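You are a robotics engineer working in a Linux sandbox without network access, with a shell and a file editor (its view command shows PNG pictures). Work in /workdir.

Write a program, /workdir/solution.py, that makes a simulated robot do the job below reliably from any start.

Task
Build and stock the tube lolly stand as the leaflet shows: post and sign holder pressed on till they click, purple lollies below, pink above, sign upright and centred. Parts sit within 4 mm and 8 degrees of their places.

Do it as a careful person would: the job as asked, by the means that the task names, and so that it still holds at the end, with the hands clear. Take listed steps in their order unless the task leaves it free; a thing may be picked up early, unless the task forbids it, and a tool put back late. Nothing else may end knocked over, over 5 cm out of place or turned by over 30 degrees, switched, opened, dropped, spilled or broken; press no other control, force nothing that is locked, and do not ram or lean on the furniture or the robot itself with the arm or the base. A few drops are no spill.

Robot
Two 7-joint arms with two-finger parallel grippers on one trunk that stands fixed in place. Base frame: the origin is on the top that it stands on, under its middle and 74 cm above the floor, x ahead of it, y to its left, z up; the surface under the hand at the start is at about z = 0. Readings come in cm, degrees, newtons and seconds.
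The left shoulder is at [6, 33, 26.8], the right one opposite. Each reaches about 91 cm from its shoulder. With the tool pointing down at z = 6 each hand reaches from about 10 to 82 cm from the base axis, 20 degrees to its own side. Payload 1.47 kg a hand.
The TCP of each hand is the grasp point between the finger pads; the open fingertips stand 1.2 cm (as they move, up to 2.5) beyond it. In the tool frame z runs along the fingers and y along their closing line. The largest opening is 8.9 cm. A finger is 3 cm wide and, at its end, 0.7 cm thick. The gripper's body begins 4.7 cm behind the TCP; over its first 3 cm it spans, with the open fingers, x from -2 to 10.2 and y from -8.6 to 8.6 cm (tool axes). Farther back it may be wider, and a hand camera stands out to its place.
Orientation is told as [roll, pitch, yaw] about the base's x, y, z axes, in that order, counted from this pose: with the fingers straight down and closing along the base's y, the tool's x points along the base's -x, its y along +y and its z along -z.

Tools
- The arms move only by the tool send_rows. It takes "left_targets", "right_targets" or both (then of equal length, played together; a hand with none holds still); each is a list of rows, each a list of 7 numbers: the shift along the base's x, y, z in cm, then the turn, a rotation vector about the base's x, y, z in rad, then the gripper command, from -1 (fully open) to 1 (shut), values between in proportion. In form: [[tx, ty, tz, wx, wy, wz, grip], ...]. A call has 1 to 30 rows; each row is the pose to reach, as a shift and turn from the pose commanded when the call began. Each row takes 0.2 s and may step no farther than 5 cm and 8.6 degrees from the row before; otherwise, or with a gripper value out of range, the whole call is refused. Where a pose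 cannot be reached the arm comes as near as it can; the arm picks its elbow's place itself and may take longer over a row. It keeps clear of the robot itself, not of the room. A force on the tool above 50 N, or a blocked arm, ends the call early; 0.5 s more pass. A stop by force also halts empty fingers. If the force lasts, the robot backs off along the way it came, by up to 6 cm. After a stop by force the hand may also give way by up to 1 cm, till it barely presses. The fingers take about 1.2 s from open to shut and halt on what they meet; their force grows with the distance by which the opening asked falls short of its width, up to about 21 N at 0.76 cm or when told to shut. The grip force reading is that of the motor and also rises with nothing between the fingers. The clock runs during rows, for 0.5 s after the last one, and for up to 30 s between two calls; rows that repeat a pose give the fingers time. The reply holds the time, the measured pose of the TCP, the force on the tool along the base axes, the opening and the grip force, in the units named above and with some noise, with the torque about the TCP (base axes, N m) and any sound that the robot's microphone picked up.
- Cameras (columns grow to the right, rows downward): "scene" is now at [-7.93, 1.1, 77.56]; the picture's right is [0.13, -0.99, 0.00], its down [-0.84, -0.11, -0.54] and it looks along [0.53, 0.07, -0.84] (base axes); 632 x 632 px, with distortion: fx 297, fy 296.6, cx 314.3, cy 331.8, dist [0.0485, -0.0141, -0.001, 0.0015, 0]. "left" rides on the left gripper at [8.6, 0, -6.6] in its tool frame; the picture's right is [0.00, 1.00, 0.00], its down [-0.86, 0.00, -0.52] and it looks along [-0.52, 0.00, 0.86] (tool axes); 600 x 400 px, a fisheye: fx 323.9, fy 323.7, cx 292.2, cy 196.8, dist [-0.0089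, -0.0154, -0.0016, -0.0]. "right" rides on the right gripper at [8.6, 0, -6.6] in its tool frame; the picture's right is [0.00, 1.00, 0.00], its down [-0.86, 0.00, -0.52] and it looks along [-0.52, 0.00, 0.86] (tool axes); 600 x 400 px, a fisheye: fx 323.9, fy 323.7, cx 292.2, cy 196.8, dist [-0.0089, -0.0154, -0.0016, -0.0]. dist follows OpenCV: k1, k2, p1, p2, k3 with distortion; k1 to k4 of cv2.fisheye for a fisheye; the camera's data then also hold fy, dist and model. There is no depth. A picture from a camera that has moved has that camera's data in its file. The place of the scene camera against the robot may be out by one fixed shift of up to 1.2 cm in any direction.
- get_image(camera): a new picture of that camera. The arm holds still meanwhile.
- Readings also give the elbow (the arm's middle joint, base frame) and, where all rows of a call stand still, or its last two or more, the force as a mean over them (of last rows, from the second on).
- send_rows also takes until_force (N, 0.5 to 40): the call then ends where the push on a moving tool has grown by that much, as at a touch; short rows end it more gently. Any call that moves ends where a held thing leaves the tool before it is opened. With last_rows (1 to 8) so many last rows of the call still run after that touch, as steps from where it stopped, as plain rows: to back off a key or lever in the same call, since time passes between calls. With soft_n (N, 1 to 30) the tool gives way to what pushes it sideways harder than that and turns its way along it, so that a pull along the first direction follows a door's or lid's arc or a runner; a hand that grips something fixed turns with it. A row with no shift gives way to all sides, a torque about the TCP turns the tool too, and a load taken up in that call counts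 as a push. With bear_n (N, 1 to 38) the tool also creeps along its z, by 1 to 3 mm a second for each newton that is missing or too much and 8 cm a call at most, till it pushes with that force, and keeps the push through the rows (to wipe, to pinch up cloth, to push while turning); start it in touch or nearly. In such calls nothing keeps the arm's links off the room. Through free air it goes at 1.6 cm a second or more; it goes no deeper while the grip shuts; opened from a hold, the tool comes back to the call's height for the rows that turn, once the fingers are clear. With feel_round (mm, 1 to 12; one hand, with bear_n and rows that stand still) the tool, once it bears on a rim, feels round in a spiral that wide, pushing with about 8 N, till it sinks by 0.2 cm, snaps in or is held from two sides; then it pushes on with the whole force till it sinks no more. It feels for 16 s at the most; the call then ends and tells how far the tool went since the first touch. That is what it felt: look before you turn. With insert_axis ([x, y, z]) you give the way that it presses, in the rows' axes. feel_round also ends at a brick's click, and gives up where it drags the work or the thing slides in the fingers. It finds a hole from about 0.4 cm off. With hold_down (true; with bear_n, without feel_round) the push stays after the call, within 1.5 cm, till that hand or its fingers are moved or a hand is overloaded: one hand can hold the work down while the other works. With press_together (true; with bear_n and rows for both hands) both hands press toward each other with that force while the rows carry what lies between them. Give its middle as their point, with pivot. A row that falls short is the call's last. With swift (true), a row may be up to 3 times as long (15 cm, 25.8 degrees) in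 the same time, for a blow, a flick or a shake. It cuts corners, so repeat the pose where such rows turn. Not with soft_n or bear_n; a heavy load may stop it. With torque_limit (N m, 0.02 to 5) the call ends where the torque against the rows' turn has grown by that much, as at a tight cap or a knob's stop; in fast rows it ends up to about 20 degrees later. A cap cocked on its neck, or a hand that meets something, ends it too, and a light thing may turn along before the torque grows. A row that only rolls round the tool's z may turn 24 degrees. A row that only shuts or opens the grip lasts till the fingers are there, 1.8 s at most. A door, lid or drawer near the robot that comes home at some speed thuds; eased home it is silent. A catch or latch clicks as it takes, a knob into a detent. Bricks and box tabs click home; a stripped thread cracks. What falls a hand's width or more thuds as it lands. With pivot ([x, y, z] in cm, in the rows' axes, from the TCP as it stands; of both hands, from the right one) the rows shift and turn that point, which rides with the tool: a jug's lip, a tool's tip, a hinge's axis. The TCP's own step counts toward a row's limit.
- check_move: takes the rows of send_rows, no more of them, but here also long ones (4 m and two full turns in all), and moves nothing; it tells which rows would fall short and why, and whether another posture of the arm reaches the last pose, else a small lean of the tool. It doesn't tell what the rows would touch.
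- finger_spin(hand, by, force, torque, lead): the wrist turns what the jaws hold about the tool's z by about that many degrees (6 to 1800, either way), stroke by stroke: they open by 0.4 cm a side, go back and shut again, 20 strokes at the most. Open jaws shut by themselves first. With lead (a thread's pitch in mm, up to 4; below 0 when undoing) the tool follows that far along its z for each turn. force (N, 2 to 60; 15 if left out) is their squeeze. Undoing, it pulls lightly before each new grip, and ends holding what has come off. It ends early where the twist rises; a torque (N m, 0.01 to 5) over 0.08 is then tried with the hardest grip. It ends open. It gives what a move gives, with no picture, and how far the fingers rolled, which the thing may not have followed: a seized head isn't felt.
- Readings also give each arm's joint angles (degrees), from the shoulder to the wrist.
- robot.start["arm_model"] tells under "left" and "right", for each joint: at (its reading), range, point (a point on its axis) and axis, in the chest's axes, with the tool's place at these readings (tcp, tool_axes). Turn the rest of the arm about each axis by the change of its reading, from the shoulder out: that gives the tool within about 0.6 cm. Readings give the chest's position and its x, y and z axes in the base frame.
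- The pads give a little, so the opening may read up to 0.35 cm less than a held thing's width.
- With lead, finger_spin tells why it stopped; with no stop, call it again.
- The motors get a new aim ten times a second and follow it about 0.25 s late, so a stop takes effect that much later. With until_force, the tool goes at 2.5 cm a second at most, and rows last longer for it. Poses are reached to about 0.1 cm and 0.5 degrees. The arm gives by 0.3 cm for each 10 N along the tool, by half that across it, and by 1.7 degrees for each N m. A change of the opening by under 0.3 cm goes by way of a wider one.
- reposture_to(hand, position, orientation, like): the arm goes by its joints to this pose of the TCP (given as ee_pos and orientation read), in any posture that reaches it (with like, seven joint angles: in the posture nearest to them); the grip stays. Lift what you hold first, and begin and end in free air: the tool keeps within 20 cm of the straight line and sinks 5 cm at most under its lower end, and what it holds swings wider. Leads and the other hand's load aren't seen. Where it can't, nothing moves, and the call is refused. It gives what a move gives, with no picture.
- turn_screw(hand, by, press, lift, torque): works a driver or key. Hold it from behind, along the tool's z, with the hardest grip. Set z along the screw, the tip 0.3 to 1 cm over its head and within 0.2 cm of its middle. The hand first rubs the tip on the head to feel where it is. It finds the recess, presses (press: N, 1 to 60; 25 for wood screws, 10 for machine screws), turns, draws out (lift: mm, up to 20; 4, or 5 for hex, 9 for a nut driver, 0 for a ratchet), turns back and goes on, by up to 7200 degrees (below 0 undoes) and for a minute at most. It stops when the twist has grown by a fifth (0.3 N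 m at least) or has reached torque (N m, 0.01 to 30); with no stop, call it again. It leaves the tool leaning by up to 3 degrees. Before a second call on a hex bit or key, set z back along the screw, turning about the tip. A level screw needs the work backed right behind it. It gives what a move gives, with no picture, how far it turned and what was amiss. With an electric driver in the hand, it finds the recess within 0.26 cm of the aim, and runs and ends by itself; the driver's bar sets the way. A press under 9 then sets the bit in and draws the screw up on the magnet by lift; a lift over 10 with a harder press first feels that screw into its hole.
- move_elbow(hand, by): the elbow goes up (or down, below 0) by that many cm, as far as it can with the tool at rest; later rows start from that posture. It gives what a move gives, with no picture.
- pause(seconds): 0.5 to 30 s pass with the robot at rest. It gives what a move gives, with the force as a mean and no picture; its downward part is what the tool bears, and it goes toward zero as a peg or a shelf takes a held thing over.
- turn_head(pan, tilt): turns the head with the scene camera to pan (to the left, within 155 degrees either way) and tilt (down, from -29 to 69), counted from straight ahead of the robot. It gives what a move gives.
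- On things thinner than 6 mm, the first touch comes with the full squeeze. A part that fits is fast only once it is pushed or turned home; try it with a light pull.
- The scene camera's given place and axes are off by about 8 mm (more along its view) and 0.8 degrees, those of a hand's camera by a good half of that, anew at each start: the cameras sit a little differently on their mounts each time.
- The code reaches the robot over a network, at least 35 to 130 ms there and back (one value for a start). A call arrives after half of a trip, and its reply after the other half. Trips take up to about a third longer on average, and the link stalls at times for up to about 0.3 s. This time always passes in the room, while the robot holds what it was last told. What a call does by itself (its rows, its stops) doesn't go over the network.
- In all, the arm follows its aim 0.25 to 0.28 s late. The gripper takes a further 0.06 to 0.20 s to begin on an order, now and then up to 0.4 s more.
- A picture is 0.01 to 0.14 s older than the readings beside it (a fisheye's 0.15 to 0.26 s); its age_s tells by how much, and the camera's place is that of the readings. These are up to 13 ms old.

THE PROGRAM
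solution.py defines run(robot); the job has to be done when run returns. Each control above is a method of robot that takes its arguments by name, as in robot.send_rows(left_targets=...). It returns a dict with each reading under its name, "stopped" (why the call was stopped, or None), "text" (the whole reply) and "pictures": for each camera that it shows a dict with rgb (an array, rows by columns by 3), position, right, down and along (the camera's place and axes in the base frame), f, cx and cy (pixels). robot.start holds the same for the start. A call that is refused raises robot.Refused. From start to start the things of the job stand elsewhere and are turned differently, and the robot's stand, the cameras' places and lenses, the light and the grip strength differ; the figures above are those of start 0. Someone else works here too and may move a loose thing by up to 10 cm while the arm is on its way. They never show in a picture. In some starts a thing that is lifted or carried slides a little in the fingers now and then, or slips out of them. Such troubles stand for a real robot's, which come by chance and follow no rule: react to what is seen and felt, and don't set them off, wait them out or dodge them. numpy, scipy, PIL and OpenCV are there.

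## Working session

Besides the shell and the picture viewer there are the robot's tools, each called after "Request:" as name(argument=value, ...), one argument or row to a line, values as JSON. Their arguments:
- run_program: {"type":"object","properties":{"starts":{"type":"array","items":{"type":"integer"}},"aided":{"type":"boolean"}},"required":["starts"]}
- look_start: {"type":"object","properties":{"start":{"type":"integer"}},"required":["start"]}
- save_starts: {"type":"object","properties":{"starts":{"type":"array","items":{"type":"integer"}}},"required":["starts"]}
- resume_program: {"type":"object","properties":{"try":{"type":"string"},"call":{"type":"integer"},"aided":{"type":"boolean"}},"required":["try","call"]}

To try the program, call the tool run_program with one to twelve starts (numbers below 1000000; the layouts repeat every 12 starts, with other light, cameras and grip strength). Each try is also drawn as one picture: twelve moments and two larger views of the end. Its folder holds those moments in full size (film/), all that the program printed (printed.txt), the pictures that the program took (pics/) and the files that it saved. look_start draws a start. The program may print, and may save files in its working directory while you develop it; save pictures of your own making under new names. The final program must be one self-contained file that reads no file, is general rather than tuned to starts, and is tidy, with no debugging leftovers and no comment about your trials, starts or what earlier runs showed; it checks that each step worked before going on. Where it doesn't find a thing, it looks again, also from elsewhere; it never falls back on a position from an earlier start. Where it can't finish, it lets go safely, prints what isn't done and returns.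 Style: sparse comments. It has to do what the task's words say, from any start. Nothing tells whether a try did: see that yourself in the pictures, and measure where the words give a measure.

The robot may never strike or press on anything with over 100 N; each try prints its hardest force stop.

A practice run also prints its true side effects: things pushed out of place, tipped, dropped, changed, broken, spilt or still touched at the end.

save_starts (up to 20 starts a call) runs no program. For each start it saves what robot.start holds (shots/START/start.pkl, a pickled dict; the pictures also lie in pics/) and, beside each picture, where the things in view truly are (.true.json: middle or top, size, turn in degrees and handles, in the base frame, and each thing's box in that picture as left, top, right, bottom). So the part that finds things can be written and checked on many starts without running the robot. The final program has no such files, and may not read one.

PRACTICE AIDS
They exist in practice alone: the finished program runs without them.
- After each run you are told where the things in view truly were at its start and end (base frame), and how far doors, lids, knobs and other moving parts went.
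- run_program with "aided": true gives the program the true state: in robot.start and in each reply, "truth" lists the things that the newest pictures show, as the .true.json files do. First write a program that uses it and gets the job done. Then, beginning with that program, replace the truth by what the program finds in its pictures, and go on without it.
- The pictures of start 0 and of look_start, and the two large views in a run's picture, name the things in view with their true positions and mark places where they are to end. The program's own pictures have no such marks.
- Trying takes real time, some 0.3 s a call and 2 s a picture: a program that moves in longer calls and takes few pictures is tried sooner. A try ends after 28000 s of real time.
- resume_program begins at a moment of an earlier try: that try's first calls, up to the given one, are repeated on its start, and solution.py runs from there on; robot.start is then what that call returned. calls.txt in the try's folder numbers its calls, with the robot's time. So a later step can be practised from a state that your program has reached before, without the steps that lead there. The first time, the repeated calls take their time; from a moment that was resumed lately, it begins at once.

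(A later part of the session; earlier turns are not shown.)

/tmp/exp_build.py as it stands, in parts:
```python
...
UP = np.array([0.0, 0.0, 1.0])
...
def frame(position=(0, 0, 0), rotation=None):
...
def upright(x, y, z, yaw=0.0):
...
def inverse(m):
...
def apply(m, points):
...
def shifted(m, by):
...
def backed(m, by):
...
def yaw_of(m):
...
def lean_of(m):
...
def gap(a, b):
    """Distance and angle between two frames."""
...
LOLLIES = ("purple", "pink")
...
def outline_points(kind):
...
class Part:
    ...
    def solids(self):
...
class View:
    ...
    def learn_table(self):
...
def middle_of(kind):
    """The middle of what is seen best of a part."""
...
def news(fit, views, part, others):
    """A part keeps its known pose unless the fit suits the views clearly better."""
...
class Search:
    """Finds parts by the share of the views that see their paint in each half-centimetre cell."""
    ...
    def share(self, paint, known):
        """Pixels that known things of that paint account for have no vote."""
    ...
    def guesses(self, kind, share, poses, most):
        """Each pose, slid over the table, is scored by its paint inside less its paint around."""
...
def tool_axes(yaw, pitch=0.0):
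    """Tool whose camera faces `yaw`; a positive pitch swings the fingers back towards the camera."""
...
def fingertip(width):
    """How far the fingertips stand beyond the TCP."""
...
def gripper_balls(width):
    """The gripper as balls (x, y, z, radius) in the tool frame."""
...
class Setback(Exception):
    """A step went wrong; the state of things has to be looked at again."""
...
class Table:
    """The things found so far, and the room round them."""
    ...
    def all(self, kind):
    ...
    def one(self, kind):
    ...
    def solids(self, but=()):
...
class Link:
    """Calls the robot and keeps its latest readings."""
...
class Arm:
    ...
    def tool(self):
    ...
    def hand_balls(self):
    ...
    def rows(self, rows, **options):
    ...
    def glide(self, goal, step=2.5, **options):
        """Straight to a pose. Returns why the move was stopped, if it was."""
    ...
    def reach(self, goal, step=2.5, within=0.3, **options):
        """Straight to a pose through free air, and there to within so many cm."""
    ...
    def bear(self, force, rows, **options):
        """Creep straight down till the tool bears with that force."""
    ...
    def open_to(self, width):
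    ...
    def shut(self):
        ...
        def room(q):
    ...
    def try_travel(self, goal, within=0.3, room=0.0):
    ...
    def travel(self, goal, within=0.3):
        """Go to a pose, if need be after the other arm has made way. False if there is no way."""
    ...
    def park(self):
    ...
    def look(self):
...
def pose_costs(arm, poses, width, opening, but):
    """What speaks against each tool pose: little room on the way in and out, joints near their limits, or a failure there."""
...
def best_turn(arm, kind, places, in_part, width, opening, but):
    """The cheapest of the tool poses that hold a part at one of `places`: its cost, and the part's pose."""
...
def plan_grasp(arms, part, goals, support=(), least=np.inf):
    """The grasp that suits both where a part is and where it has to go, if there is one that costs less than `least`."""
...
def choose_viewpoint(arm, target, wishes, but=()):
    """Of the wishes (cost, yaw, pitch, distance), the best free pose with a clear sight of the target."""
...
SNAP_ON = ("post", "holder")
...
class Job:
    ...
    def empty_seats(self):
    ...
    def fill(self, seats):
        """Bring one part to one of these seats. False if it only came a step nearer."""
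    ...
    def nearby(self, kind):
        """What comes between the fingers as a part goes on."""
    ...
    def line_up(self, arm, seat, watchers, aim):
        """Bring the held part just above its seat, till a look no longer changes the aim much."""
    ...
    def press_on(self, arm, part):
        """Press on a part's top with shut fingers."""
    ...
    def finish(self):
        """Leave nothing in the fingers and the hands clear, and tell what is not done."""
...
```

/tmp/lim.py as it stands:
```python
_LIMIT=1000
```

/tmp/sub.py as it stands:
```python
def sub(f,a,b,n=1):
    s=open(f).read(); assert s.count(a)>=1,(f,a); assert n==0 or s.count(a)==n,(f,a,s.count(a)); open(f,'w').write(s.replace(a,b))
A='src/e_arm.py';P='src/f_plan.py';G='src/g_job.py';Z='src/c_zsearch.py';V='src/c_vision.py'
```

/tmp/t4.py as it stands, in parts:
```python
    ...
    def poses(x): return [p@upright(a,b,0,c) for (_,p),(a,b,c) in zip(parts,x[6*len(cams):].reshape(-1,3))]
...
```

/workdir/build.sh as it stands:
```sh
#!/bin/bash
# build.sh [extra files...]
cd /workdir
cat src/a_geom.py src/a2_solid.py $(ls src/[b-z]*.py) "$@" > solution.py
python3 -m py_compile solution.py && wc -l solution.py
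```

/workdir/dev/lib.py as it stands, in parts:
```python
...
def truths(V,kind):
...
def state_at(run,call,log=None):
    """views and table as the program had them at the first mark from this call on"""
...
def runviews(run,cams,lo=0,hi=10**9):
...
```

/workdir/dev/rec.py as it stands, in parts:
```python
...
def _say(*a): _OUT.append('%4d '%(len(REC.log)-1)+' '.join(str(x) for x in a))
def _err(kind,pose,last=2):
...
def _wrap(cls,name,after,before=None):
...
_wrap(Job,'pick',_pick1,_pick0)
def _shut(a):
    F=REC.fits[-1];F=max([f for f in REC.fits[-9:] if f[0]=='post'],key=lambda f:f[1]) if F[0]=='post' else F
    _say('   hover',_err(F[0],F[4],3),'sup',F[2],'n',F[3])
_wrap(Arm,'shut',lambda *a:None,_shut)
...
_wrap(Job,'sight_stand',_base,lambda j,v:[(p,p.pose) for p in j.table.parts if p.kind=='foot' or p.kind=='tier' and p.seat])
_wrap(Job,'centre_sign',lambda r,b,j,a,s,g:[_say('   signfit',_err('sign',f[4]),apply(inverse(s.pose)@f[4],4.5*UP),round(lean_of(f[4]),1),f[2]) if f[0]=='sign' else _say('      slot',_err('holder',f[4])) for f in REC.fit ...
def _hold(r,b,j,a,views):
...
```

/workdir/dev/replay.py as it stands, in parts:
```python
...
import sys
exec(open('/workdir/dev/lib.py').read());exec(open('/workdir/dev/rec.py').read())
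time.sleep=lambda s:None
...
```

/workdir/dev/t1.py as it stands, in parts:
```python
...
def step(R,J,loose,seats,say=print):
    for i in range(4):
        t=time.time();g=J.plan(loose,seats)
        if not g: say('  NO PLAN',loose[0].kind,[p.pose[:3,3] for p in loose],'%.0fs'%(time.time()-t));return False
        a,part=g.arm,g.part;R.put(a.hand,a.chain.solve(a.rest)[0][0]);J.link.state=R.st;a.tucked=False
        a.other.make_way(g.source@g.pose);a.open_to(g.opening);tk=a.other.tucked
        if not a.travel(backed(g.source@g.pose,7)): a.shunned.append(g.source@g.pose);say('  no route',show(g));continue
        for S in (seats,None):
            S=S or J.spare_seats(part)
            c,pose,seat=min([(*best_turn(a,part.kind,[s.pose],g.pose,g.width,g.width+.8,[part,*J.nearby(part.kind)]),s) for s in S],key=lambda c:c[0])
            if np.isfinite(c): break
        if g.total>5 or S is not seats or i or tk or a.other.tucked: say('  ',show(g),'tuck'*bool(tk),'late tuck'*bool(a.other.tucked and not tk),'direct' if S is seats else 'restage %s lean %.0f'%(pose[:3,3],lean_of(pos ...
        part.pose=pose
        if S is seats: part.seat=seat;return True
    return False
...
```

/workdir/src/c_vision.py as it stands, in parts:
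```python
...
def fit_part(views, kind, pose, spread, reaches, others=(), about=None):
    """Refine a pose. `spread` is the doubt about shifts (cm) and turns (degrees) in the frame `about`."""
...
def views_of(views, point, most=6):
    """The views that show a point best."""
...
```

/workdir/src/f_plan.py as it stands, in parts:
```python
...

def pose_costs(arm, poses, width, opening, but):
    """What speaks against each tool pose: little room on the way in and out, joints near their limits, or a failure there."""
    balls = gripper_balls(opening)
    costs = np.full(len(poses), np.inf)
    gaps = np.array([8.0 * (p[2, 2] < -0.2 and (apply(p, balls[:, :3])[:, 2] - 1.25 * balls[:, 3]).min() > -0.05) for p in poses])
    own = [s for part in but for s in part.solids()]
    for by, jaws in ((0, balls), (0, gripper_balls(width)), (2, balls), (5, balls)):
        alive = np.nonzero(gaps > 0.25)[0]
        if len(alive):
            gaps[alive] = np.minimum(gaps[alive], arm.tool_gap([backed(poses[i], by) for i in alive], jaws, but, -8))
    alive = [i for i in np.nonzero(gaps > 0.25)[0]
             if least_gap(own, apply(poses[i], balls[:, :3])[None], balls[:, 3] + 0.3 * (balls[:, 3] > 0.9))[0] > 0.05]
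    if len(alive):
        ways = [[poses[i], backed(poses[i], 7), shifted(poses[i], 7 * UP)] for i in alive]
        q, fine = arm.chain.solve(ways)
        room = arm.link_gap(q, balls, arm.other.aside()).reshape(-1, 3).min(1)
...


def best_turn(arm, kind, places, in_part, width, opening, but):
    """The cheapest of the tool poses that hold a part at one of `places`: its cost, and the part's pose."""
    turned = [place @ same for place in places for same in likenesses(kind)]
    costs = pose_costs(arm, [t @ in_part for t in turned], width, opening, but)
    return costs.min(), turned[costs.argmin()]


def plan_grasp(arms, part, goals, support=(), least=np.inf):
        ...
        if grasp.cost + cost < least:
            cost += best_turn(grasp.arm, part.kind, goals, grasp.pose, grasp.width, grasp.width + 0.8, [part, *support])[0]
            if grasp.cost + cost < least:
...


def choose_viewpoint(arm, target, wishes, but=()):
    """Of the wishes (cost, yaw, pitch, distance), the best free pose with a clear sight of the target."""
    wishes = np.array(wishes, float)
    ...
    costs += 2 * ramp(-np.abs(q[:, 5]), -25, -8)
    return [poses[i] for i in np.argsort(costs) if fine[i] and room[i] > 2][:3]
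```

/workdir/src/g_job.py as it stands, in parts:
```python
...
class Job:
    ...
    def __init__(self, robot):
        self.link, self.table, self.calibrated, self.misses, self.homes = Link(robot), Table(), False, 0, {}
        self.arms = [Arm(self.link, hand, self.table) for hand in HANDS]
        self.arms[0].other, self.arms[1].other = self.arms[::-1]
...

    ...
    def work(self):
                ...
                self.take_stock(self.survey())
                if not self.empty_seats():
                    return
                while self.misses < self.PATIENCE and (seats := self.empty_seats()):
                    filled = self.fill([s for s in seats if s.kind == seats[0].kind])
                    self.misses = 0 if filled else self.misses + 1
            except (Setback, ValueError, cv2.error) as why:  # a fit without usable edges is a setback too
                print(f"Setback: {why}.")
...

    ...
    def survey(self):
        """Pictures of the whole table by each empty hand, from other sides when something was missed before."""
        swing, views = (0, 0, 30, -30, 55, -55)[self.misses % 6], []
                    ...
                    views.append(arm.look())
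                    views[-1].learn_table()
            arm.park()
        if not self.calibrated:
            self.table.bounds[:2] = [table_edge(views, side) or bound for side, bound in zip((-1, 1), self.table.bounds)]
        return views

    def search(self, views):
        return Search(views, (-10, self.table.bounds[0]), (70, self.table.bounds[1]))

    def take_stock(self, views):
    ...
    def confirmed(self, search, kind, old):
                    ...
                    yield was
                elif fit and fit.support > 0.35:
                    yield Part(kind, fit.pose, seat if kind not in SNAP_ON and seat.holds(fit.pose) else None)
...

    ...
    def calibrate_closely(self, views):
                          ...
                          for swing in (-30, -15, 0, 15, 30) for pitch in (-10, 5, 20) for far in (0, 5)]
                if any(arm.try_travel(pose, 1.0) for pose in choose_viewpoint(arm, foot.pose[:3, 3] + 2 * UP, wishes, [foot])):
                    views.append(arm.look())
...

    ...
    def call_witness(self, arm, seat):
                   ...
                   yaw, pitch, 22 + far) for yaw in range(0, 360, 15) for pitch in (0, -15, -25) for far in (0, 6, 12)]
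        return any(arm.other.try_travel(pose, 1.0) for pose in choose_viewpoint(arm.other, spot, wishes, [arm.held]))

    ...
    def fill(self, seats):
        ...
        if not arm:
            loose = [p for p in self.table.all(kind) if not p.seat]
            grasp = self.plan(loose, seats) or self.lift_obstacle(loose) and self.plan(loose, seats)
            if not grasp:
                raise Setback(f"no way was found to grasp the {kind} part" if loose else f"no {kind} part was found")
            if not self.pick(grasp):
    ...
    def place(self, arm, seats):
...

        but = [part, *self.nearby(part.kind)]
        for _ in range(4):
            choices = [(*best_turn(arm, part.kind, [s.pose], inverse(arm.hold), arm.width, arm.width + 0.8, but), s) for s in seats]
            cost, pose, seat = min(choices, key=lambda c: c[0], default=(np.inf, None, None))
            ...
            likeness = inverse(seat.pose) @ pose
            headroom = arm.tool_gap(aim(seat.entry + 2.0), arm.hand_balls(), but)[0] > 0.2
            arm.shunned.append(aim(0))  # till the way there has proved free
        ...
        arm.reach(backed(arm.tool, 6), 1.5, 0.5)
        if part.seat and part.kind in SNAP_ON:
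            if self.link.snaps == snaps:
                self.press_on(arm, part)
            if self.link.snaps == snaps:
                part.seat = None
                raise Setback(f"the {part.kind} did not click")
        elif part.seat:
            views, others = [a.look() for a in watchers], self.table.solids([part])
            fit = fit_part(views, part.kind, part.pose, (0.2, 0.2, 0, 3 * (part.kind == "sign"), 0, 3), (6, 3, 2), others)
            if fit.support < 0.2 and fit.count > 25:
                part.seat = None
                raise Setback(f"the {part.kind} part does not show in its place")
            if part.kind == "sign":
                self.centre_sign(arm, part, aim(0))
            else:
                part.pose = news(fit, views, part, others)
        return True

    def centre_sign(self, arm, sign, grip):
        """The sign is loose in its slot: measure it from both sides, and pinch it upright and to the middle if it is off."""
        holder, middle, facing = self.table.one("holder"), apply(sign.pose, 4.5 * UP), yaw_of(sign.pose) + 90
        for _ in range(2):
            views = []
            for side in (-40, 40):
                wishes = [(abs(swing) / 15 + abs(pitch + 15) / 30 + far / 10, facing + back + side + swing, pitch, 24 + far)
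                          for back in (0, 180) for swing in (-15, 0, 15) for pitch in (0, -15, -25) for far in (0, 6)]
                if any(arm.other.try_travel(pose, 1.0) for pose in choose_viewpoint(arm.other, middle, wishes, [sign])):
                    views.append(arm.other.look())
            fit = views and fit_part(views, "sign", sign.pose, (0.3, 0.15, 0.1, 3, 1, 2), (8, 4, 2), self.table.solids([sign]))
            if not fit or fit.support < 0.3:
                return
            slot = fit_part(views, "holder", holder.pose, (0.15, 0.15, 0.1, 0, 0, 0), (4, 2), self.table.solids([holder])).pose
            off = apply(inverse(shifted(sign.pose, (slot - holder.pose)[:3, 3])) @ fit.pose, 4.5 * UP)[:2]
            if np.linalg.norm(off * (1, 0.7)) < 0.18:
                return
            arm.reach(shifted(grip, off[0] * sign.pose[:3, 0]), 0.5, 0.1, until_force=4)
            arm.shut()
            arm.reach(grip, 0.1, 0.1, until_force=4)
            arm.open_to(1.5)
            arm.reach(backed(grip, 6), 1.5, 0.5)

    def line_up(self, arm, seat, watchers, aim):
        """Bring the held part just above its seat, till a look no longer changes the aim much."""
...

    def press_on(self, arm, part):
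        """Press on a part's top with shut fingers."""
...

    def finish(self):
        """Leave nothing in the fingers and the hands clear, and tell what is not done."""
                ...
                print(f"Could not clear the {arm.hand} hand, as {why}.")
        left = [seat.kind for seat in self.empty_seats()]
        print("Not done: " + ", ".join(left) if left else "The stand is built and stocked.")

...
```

```bash
cd /workdir && cat > /tmp/t.py <<'E'
exec(open('/workdir/dev/lib.py').read())
import sys
for run,calls in (('038_start79',(198,250,295,350,428)),('038_start77',(56,)),('038_start74',(56,)),('038_start80',(56,))):
  for call in calls:
    m,T,cams=state_at(run,call-6);V=runviews(run,cams,m[0]-45 if call>60 else 0,m[0])[-13:] if call>60 else runviews(run,cams,0,m[0])[:13]
    S=Search(V,(-10,-52),(70,66));others=T.solids(T.all('post')+T.all('holder')+T.all('sign'))
    pose=T.one('foot').pose@frame((0,0,2.0));views=S.views_of('post',pose)
    f=fit_part(views,'post',pose,(0.15,0.15,0.3,0,0,2),(6,4,2),others)
    sh=S.share('teal',others);G=S.guesses('post',sh,[frame((0,0,2.0))],1)
    print(run,m[0],'sup %.2f'%f.support,np.array(f.each),f.count,(f.pose-pose)[:3,3],[(round(s,2),(p-pose)[:3,3]) for s,p in G],[t['centre'] for t in truths(V,'post')])
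E
python3 /tmp/t.py 2>&1 | cut -c1-220; sed -n 186,221p src/c_vision.py; sed -n 243,268p src/c_vision.py
```

```text
038_start79 198 sup 0.27 [0.05 0.21 0.19 0.22 0.55] 361 [ 0.03 -0.1   0.1 ] [(np.float64(0.23), array([-25.92,   1.44,   0.  ]))] [[39.5, 4.4, 9.5]]
038_start79 250 sup 0.28 [0.03 0.19 0.1  0.28 0.53] 319 [ 0.03 -0.01 -0.08] [(np.float64(0.23), array([ 0.08, -0.06,  0.  ]))] [[39.5, 4.4, 9.4]]
038_start79 295 sup 0.35 [0.09 0.18 0.26 0.59 0.38] 335 [-0.   -0.08 -0.19] [(np.float64(0.23), array([-26.92,  -5.06,   0.  ]))] [[39.5, 4.4, 9.4]]
038_start79 350 sup 0.33 [0.07 0.28 0.26 0.29 0.7 ] 389 [-0.02  0.16 -0.11] [(np.float64(0.23), array([ 0.08, -2.06,  0.  ]))] [[39.5, 4.4, 9.4]]
038_start79 428 sup 0.29 [0.07 0.23 0.2  0.25 0.59] 361 [-0.04 -0.1   0.03] [(np.float64(0.23), array([-25.92,   1.44,   0.  ]))] [[39.5, 4.4, 9.4]]
038_start77 56 sup 0.10 [0.06 0.06 0.09 0.35 0.2 ] 578 [-0.01 -0.05  0.01] [(np.float64(0.62), array([-19.43,   5.09,   0.  ]))] [[17.8, 10.2, 8.2]]
038_start74 58 sup 0.10 [0.11 0.1  0.07 0.16 0.12] 516 [-0.03 -0.06 -0.18] [(np.float64(0.59), array([-16.62,   5.15,   0.  ]))] [[18.5, 15.8, 8.2]]
038_start80 55 sup 0.08 [0.1  0.09 0.06 0.15 0.08] 596 [ 0.02  0.09 -0.19] [(np.float64(0.61), array([-18.83,  12.11,   0.  ]))] [[20.1, 6.1, 8.2]]
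        uv = self.view.pixels(apply(inverse(eye) @ pose, self.local))
        return ((uv - self.found) * self.normal).sum(1)


class Fit:
    """Robust least squares of edge misfits. `scene(x)` lists (view, camera pose, kind, part pose)."""

    def __init__(self, scene, spread, reaches, others=(), on_round=None):
        spread = np.append(spread, 0.4)  # the last unknown is by how many pixels blur swells an outline
        x = np.zeros(len(spread))
        for reach in reaches:
            if on_round:
                on_round(x[:-1])
            edges = [Edges(view, kind, pose, reach, others) for view, _, kind, pose in scene(x[:-1])]
            trust = np.concatenate([e.weight for e in edges])
            outline = np.concatenate([e.outline for e in edges])

            def misfit(y):
                return np.concatenate([e.misfit(pose, eye) for e, (_, eye, _, pose) in zip(edges, scene(y[:-1]))]) + y[-1] * outline

            r = misfit(x)
            jac = np.column_stack([(misfit(x + 1e-3 * d) - r) / 1e-3 for d in np.eye(len(x))])
            start, noise = x.copy(), max(1.0, reach / 2.5)
            for soft in np.geomspace(reach, max(0.5, reach / 5), 5):
                w = trust / (1 + ((r + jac @ (x - start)) / soft) ** 2) / noise ** 2
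                info = jac.T @ (jac * w[:, None]) + np.diag(spread ** -2.0)
                x = start - np.linalg.solve(info, jac.T @ (w * r) + start / spread ** 2)
        agree = trust * np.exp(-0.5 * (misfit(x) / 1.0) ** 2)
        cuts = np.cumsum([len(e.weight) for e in edges])[:-1]
        self.x, self.error = x[:-1], np.sqrt(np.diag(np.linalg.inv(info)))[:-1]
        self.count, self.agreeing = len(agree), agree.sum()
        self.support = self.agreeing / max(self.count, 25)
        self.each = [a.sum() / max(len(a), 15) for a in np.split(agree, cuts)]
        self.edges = edges


    fit.pose = place(fit.x)
    return fit


def views_of(views, point, most=6):
    """The views that show a point best."""
    def clear(view):
        uv = view.project(point)
        return view.shows(uv, 15) and sample(view.open_pixels(), uv[None])[0, 0] > 0.5
    return sorted(filter(clear, views), key=lambda v: np.linalg.norm(v.pose[:3, 3] - point))[:most]


def table_edge(views, side):
    """The y at which the first long line runs along the table on one side, or None."""
    ys, xs = side * np.arange(44, 80, 0.5), np.arange(14, 56, 1.0)
    grid = np.stack(np.broadcast_arrays(xs, ys[:, None], 0.0), -1)
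    steps, counts = np.zeros((len(ys) - 2, len(xs))), np.full((len(ys) - 2, len(xs)), 1e-3)
    for view in views:
        uv = view.project(grid)
        light = sample(view.raw_tint()[..., 2], uv)
        seen = (sample(view.open_pixels(), uv) > 0.99) & (np.abs(view.pose[1, 3] - ys[:, None]) < 45)
        seen = seen[2:] & seen[:-2]
        steps += np.abs(light[2:] - light[:-2]) * seen
        counts += seen
    lines = np.nonzero(np.percentile(steps / counts, 35, axis=1) > 0.07)[0]
    return ys[lines[0] + 1] if len(lines) else None
```

```bash
cd /workdir && python3 - <<'E'
exec(open('/tmp/sub.py').read())
# planning: a carried part is no longer where it was
sub(P,'''def pose_costs(arm, poses, width, opening, but):
    """What speaks against each tool pose: little room on the way in and out, joints near their limits, or a failure there."""
    balls = gripper_balls(opening)
''','''def pose_costs(arm, poses, width, opening, near, gone=()):
    """What speaks against each tool pose: little room on the way in and out, joints near their limits, or a failure there.

    The parts in `near` may come between the fingers; those in `gone` will have left their places."""
    balls, but = gripper_balls(opening), (*near, *gone)
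''')
sub(P,"own = [s for part in but for s in part.solids()]","own = [s for part in near for s in part.solids()]")
sub(P,"def best_turn(arm, kind, places, in_part, width, opening, but):","def best_turn(arm, kind, places, in_part, width, opening, near, gone=()):")
sub(P,"for t in turned], width, opening, but)","for t in turned], width, opening, near, gone)")
sub(P,"grasp.width + 0.8, [part, *support])[0]","grasp.width + 0.8, support, [part])[0]")
sub(P,'''    return [poses[i] for i in np.argsort(costs) if fine[i] and room[i] > 2][:3]''','''    return any(arm.try_travel(pose, 1.0) for pose in [poses[i] for i in np.argsort(costs) if fine[i] and room[i] > 2][:3])''')
sub(P,'''def choose_viewpoint(arm, target, wishes, but=()):
    """Of the wishes (cost, yaw, pitch, distance), the best free pose with a clear sight of the target."""''','''def take_viewpoint(arm, target, wishes, but=()):
    """Go to the best of the wishes (cost, yaw, pitch, distance) that is free and has a clear sight of the target, if any."""''')
sub(G,"if any(arm.try_travel(pose, 1.0) for pose in choose_viewpoint(arm, foot.pose[:3, 3] + 2 * UP, wishes, [foot])):","if take_viewpoint(arm, foot.pose[:3, 3] + 2 * UP, wishes, [foot]):")
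sub(G,"return any(arm.other.try_travel(pose, 1.0) for pose in choose_viewpoint(arm.other, spot, wishes, [arm.held]))","return take_viewpoint(arm.other, spot, wishes, [arm.held])")
sub(G,'''        but = [part, *self.nearby(part.kind)]
''','''        near = self.nearby(part.kind)
''')
sub(G,"arm.width, arm.width + 0.8, but), s)","arm.width, arm.width + 0.8, near), s)")
sub(G,"arm.hand_balls(), but)[0] > 0.2","arm.hand_balls(), near)[0] > 0.2")
# work loop
sub(G,'''        self.link, self.table, self.calibrated, self.misses, self.homes = Link(robot), Table(), False, 0, {}
''','''        self.link, self.table, self.homes = Link(robot), Table(), {}
        self.calibrated, self.centred, self.misses = False, False, 0
''')
sub(G,'''                if not self.empty_seats():
                    return
                while self.misses < self.PATIENCE and (seats := self.empty_seats()):
                    filled = self.fill([s for s in seats if s.kind == seats[0].kind])
                    self.misses = 0 if filled else self.misses + 1
''','''                if self.centred and not self.empty_seats():
                    return
                while self.misses < self.PATIENCE and (seats := self.empty_seats()):
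                    self.centred = False
                    filled = self.fill([s for s in seats if s.kind == seats[0].kind])
                    self.misses = 0 if filled else self.misses + 1
                if not self.empty_seats():
                    self.centre_sign()
''')
sub(G,'''                    views[-1].learn_table()
            arm.park()
''','''                    views[-1].learn_table()
            if self.calibrated and (seats := self.empty_seats()) and self.table.all(seats[0].base):
                inward = -90 if arm.hand == "left" else 90
                wishes = [(abs(off) / 30 + abs(pitch + 25) / 20 + far / 10, inward + swing + off, pitch, 28 + far)
                          for off in range(-90, 91, 15) for pitch in (0, -15, -25) for far in (0, 6)]
                if take_viewpoint(arm, apply(seats[0].pose, middle_of(seats[0].kind)), wishes, self.table.all(seats[0].kind)):
                    views.append(arm.look())
            arm.park()
''')
sub(G,'''"""Pictures of the whole table by each empty hand, from other sides when something was missed before."""''','''"""Pictures of the whole table and of the next seat by each empty hand, from other sides when something was missed before."""''')
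sub(G,"elif fit and fit.support > 0.35:","elif fit and fit.support > 0.3:")
sub(G,'''            loose = [p for p in self.table.all(kind) if not p.seat]
            grasp =''','''            loose = [p for p in self.table.all(kind) if not p.seat]
            if kind in SNAP_ON and any(self.press_on(part, seats[0]) for part in loose):
                return True
            grasp =''')
a=open(G).read()
i=a.index("        if part.seat and part.kind in SNAP_ON:\n");j=a.index("    def line_up(")
a=a[:i]+'''        if part.seat and part.kind in SNAP_ON:
            if self.link.snaps == snaps:
                part.seat = None
                if not self.press_on(part, seat):
                    raise Setback(f"the {part.kind} did not click")
        elif part.seat:
            views, others = [a.look() for a in watchers], self.table.solids([part])
            fit = fit_part(views, part.kind, part.pose, (0.2, 0.2, 0, 3 * (part.kind == "sign"), 0, 3), (6, 3, 2), others)
            if fit.support < 0.2 and fit.count > 25:
                part.seat = None
                raise Setback(f"the {part.kind} part does not show in its place")
            if part.kind != "sign":
                part.pose = news(fit, views, part, others)
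        return True

    def centre_sign(self):
        """The sign is loose in its slot: measure it from all sides, and pinch it upright and to the middle if it is off."""
        sign, holder = self.table.one("sign"), self.table.one("holder")
        sign.pose = sign.seat.pose
        middle, facing = apply(sign.pose, 4.5 * UP), yaw_of(sign.pose) + 90
        for _ in range(3):
            views = []
            for arm in sorted(self.arms, key=lambda a: gap(a.tool, sign.pose)[0]):
                for side in (-40, 40):
                    wishes = [(abs(swing) / 15 + abs(pitch + 15) / 30 + far / 10, facing + back + side + swing, pitch, 24 + far)
                              for back in (0, 180) for swing in (-15, 0, 15) for pitch in (0, -15, -25) for far in (0, 6)]
                    if take_viewpoint(arm, middle, wishes, [sign]):
                        views.append(arm.look())
                arm.park()
            fit = views and fit_part(views, "sign", sign.pose, (0.3, 0.15, 0.1, 3, 1, 2), (8, 4, 2), self.table.solids([sign]))
            if not fit or fit.support < 0.25:
                raise Setback("the sign could not be measured")
            slot = fit_part(views, "holder", holder.pose, (0.15, 0.15, 0.1, 0, 0, 0), (4, 2), self.table.solids([holder])).pose
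            off = apply(inverse(shifted(sign.pose, (slot - holder.pose)[:3, 3])) @ fit.pose, 4.5 * UP)[:2]
            if np.linalg.norm(off * (1, 0.8)) < 0.16 or not (grasp := plan_grasp(self.arms, sign, [sign.pose])):
                break
            arm, grip = grasp.arm, grasp.source @ grasp.pose
            arm.open_to(grasp.opening)
            if not arm.travel(backed(grip, 7)):
                break
            arm.reach(shifted(grip, off[0] * sign.pose[:3, 0]), 0.5, 0.1, until_force=4)
            arm.shut()
            arm.reach(grip, 0.1, 0.1, until_force=4)
            arm.open_to(grasp.opening)
            arm.reach(backed(grip, 6), 1.5, 0.5)
        self.centred = True

'''+a[j:]
i=a.index("    def press_on(");j=a.index("    def finish(")
a=a[:i]+'''    def press_on(self, part, seat):
        """Press with shut fingers on a part that stands loose in its seat. It is home if it clicks or is that low already."""
        off = (part.pose - seat.pose)[:3, 3]
        if np.linalg.norm(off[:2]) > 0.5 or abs(off[2]) > seat.entry or lean_of(part.pose) > 8:
            return False
        top = outline_points(part.kind)[:, 2].max() + fingertip(0)
        over, places = frame((top + 1.5) * UP, tool_axes(0)), [part.pose, part.pose @ upright(0, 0, 0, 90)]
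        options = [(*best_turn(a, part.kind, places, over, 0, 2, [part]), a) for a in self.arms if not a.held]
        cost, pose, arm = min(options, key=lambda option: option[0])
        arm.open_to(2)
        if np.isinf(cost) or not arm.travel(shifted(pose @ over, 3 * UP)):
            return False
        snaps = self.link.snaps
        arm.shut()
        arm.glide(shifted(pose @ over, -2.5 * UP), 0.5, until_force=4)
        if abs(arm.tool[2, 3] - top - seat.pose[2, 3] - seat.entry / 2) < seat.entry / 2 + 0.4:
            arm.bear(25, 12)
            if self.link.snaps > snaps or abs(arm.tool[2, 3] - top - seat.pose[2, 3]) < 0.3:
                part.pose, part.seat = seat.pose, seat
        arm.reach(shifted(pose @ over, 3 * UP), within=0.5)
        return bool(part.seat)

'''+a[j:]
open(G,'w').write(a)
sub(G,'''        left = [seat.kind for seat in self.empty_seats()]
''','''        left = [seat.kind for seat in self.empty_seats()] + ["centring the sign"] * (not self.centred)
''')
# recorder
sub('dev/rec.py',"_wrap(Job,'centre_sign',lambda r,b,j,a,s,g:[_say('   signfit',_err('sign',f[4]),apply(inverse(s.pose)@f[4],4.5*UP)","_wrap(Job,'press_on',lambda r,b,j,p,s:b<len(REC.log) and _say('   press',r),lambda *a:len(REC.log))\n_wrap(Job,'centre_sign',lambda r,b,j:[_say('   signfit',_err('sign',f[4],4),apply(inverse(j.table.one('sign').pose)@f[4],4.5*UP)")
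sub('dev/rec.py',"def _shut(a):\n","def _shut(a):\n    if not REC.fits: return\n")
sub('dev/t1.py',"[part,*J.nearby(part.kind)])","J.nearby(part.kind),[part])")
E
grep -n "choose_viewpoint" src/*.py dev/*.py | cut -c1-120; python3 dev/calls.py 038_start79 162 166 | cut -c1-200; sed -n 160,168p runs/038_start79/calls.txt; sed -n 208,213p runs/038_start79/calls.txt
python3 dev/mkresume.py 038_start79 198 -52 67
cat > /tmp/exp.py <<'E'

_r2=Job.__init__
def _r3(j,robot):
    _r2(j,robot);j.table.one('post').lost=True
Job.__init__=_r3
E
./build.sh dev/rec.py /tmp/lim.py /tmp/res.py /tmp/exp.py
```

```text
162 get_im left {} 
163 repost right {'position': [39.5, 4.5, 43.2], 'orientation': [-0.0, 0.0, 177.1], 'like': [48.2, 9.7, 0.0, 71.3, -0.0, 99.1, 51.1]} ([39.54, 4.39, 43.15], [-0.9, 0.2, -0.3], 0.85, '')
164 send_r right {'until_force': 8, 'rows': (10, [-0.04, 0.11, -24.0, 0.01, -0.0, -0.0, 1.0])} ([39.41, 4.39, 24.91], [0.2, -0.4, -0.1], 0.0, 'stopped in row 8 (right hand):')
165 send_r right {'rows': (2, [0.0, 0.0, 0.0, 0.0, 0.0, 0.0, 0.58])} ([39.38, 4.51, 24.84], [-0.5, -0.4, 1.1], 1.84, '')
160 386.2 s send_rows
161 387.6 s send_rows
162 388.0 s get_image
163 390.9 s reposture_to
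164 399.1 s send_rows
165 401.3 s send_rows
166 403.0 s send_rows
167 405.1 s reposture_to
168 407.1 s send_rows
208 503.3 s send_rows
209 505.9 s send_rows
210 506.9 s send_rows
211 508.1 s send_rows
212 509.4 s send_rows
213 511.6 s reposture_to
198 stock
1961 solution.py
```

Request:
resume_program(
  try="038_start79",
  call=166,
  aided=true,
)

```text
start 79: the program ran to its end; ended at 1115 s after 348 calls; force stops 0; side effects: none; picture: runs/039_start79/film.png
truly, at the start (base frame, cm): weighted stand foot middle [39.5, 4.4, 1.9], turned -3.0 degrees; upper tier middle [38.0, 22.4, 1.2], turned 177.0 degrees; stand sign middle [13.3, 2.7, 5.1], turned -98.0 degrees; purple tube lolly middle [39.2, 38.0, 4.4], turned 35.0 degrees; purple tube lolly middle [51.6, 37.8, 4.0], turned 59.0 degrees; purple tube lolly middle [9.9, 25.6, 4.0], turned -162.0 degrees; purple tube lolly middle [32.0, 54.0, 4.0], turned -80.0 degrees; pink tube lolly middle [20.8, -11.9, 4.0], turned 109.0 degrees; pink tube lolly middle [27.2, 1.0, 4.0], turned 80.0 degrees; pink tube lolly middle [14.9, -13.5, 4.0], turned -56.0 degrees; pink tube lolly middle [27.4, -12.5, 4.0], turned -94.0 degrees; stand post middle [16.8, 20.1, 8.2], turned -60.0 degrees; sign holder middle [24.3, 8.5, 1.7], turned -58.0 degrees; grape lolly tray middle [35.8, 39.4, 1.1], turned -91.0 degrees; strawberry lolly tray middle [33.0, -25.0, 1.1], turned -90.0 degrees; gumball refill box middle [57.0, 79.0, 5.0], turned -98.0 degrees
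truly, at the end (base frame, cm): weighted stand foot middle [39.5, 4.4, 1.9], turned -3.0 degrees; upper tier middle [39.4, 4.4, 13.8], turned 177.0 degrees; stand sign middle [39.5, 4.5, 25.8], turned -3.0 degrees; purple tube lolly middle [32.8, 4.8, 5.8], turned 62.0 degrees; purple tube lolly middle [39.2, -2.2, 5.8], turned -34.0 degrees; purple tube lolly middle [46.1, 4.1, 5.8], turned -32.0 degrees; purple tube lolly middle [39.8, 11.0, 5.8], turned -151.0 degrees; pink tube lolly middle [36.4, 1.7, 17.0], turned -29.0 degrees; pink tube lolly middle [36.7, 7.4, 17.0], turned 152.0 degrees; pink tube lolly middle [42.5, 7.1, 17.0], turned -103.0 degrees; pink tube lolly middle [42.2, 1.4, 17.0], turned -158.0 degrees; stand post middle [39.5, 4.4, 9.4], turned -3.0 degrees; sign holder middle [39.5, 4.4, 19.0], turned -3.0 degrees; grape lolly tray middle [35.8, 39.4, 1.1], turned -91.0 degrees; strawberry lolly tray middle [33.0, -25.0, 1.1], turned -90.0 degrees
Setback: the holder slipped out of the fingers.
The stand is built and stocked.
calls 349, real 709 s, cpu 206 s
```

```bash
cd /workdir && head -14 runs/039_start79/dev.txt | cut -c1-170; echo ...; awk '/PICK sign/{f=1} f' runs/039_start79/dev.txt | cut -c1-170
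```

```text
  36 STOCK 15 views; edges [-52.  67.  66.] 
  36       holder  [22.18 11.79  1.13] lean 81 err[-0.1   0.02  0.05 -4.14 -0.25]
  36       missing [] empty 8
  38    hover err[-0.1   0.02  0.05 -4.14 -0.25] sup [0.57 0.6  0.71 0.74 0.71] n 358
  41   [send_rows ['heard: snap']]
  44    press True
  44 PICK tier left [37.95 22.47  0.  ] lean 0 cost 0.6 pitch 0
  52    hover err[-0.04  0.09  0.   -0.01  0.  ] sup [0.75] n 519
  55    picked True w 2.02
  61    base foot err[-0.1   0.11  0.    0.08  0.  ] sup [0.44 0.49] n459 moved 0.00 0.0
  61    hold  err[-0.08  0.01 -0.01 -0.02  0.44] sup [0.62 0.57] n900 tip moved [-0.02 -0.04 -0.02] swing 0.5
  63    push True off [ 0.05 -0.04  0.02] F [-1.7  1.1  3.6]
  67    placed True seat err[-0.1   0.11 -0.    0.08  0.  ] sup [0.62 0.63] n918
  67 PICK holder left [22.18 11.79  1.13] lean 81 cost 10.3 pitch 60
...
 279 PICK sign left [13.12  2.78  0.6 ] lean 0 cost 1.0 pitch 0
 294    hover err[-0.    0.11  0.    0.14  0.  ] sup [0.45 0.81 0.  ] n 392
 297    picked True w 0.28
 303    base foot err[-0.1   0.11  0.    0.08  0.  ] sup [0.63 0.48] n313 moved 0.00 0.0
 303    base tier err[-0.    0.11 -0.    0.08  0.  ] sup [0.34 0.36] n469 moved 0.00 0.0
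 303    hold  err[-0.08 -0.01  0.08  0.45  0.58] sup [0.71 0.83] n320 tip moved [ 0.07  0.03 -0.1 ] swing -0.2
 305    push True off [ 0.09 -0.09  0.04] F [-0.8  0.   5.3]
 309    placed True seat err[-0.1   0.01  0.05  0.08  0.  ] sup [0.94 0.82] n304
 320    signfit err[-0.07  0.06  0.12 -0.38  0.52] [0.03 0.06 4.57] 0.5 [0.84 0.79 0.85 0.8 ]
 320       slot err[-0.1   0.1   0.03  0.08  0.  ]
 348 STOCK 13 views; edges [-52.  67.  66.] 
 348       missing [] empty 0
```

```bash
cd /workdir && cat > dev/drop.py <<'E'

# practice only: let go of parts on their way
_LIMIT=1300
_ODDS={'post':.6,'tier':.6,'holder':.6,'purple':.2,'pink':.25,'sign':1.0};_LEFT={'post':1,'tier':1,'holder':1,'purple':2,'pink':2,'sign':1}
_RNG=[]
_take=Arm.take
def _doom(a,part,hold):
    if not _RNG: _RNG.append(np.random.default_rng(int(abs(a.camera.mount[:3,3]).sum()*1e6)))
    _take(a,part,hold);a.doom=_LEFT[part.kind]>0 and _RNG[0].random()<_ODDS[part.kind]
    if part.kind not in LOLLIES: _LEFT[part.kind]=0
Arm.take=_doom
_hop=Arm.hop
def _drop_hop(a,q):
    if a.held and a.doom:
        a.doom=False;_LEFT[a.held.kind]-=1
        _hop(a,a.joints+(q-a.joints)*_RNG[0].uniform(0.05,1))
        _say('DROP',a.held.kind,a.held.pose[:3,3])
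        a.link.call('send_rows',**{a.hand+'_targets':[[0,0,0,0,0,0,float(1-2*(a.width+1.5)/8.9)]]*3})
        a.rows([np.zeros(6)]*8)
    _hop(a,q)
Arm.hop=_drop_hop
E
./build.sh dev/rec.py dev/drop.py; python3 dev/replay.py 038_start82 70 3
```

```text
1965 solution.py
calls 70, real 40 s, cpu 41 s
followed to 70 of 70
  56 STOCK 10 views; edges [-52.5  65.5  66. ] [array([-0.18,  0.18, -0.88, -0.42,  0.02, -0.01]), array([-0.01,  0.05,  1.12, -0.29, -0.54,  0.04])]
  56       post  [22.66  9.61  0.8 ] lean 0 err[ 0.06 -0.09 -0.05  5.72  0.  ]
  56       missing [] empty 12
```

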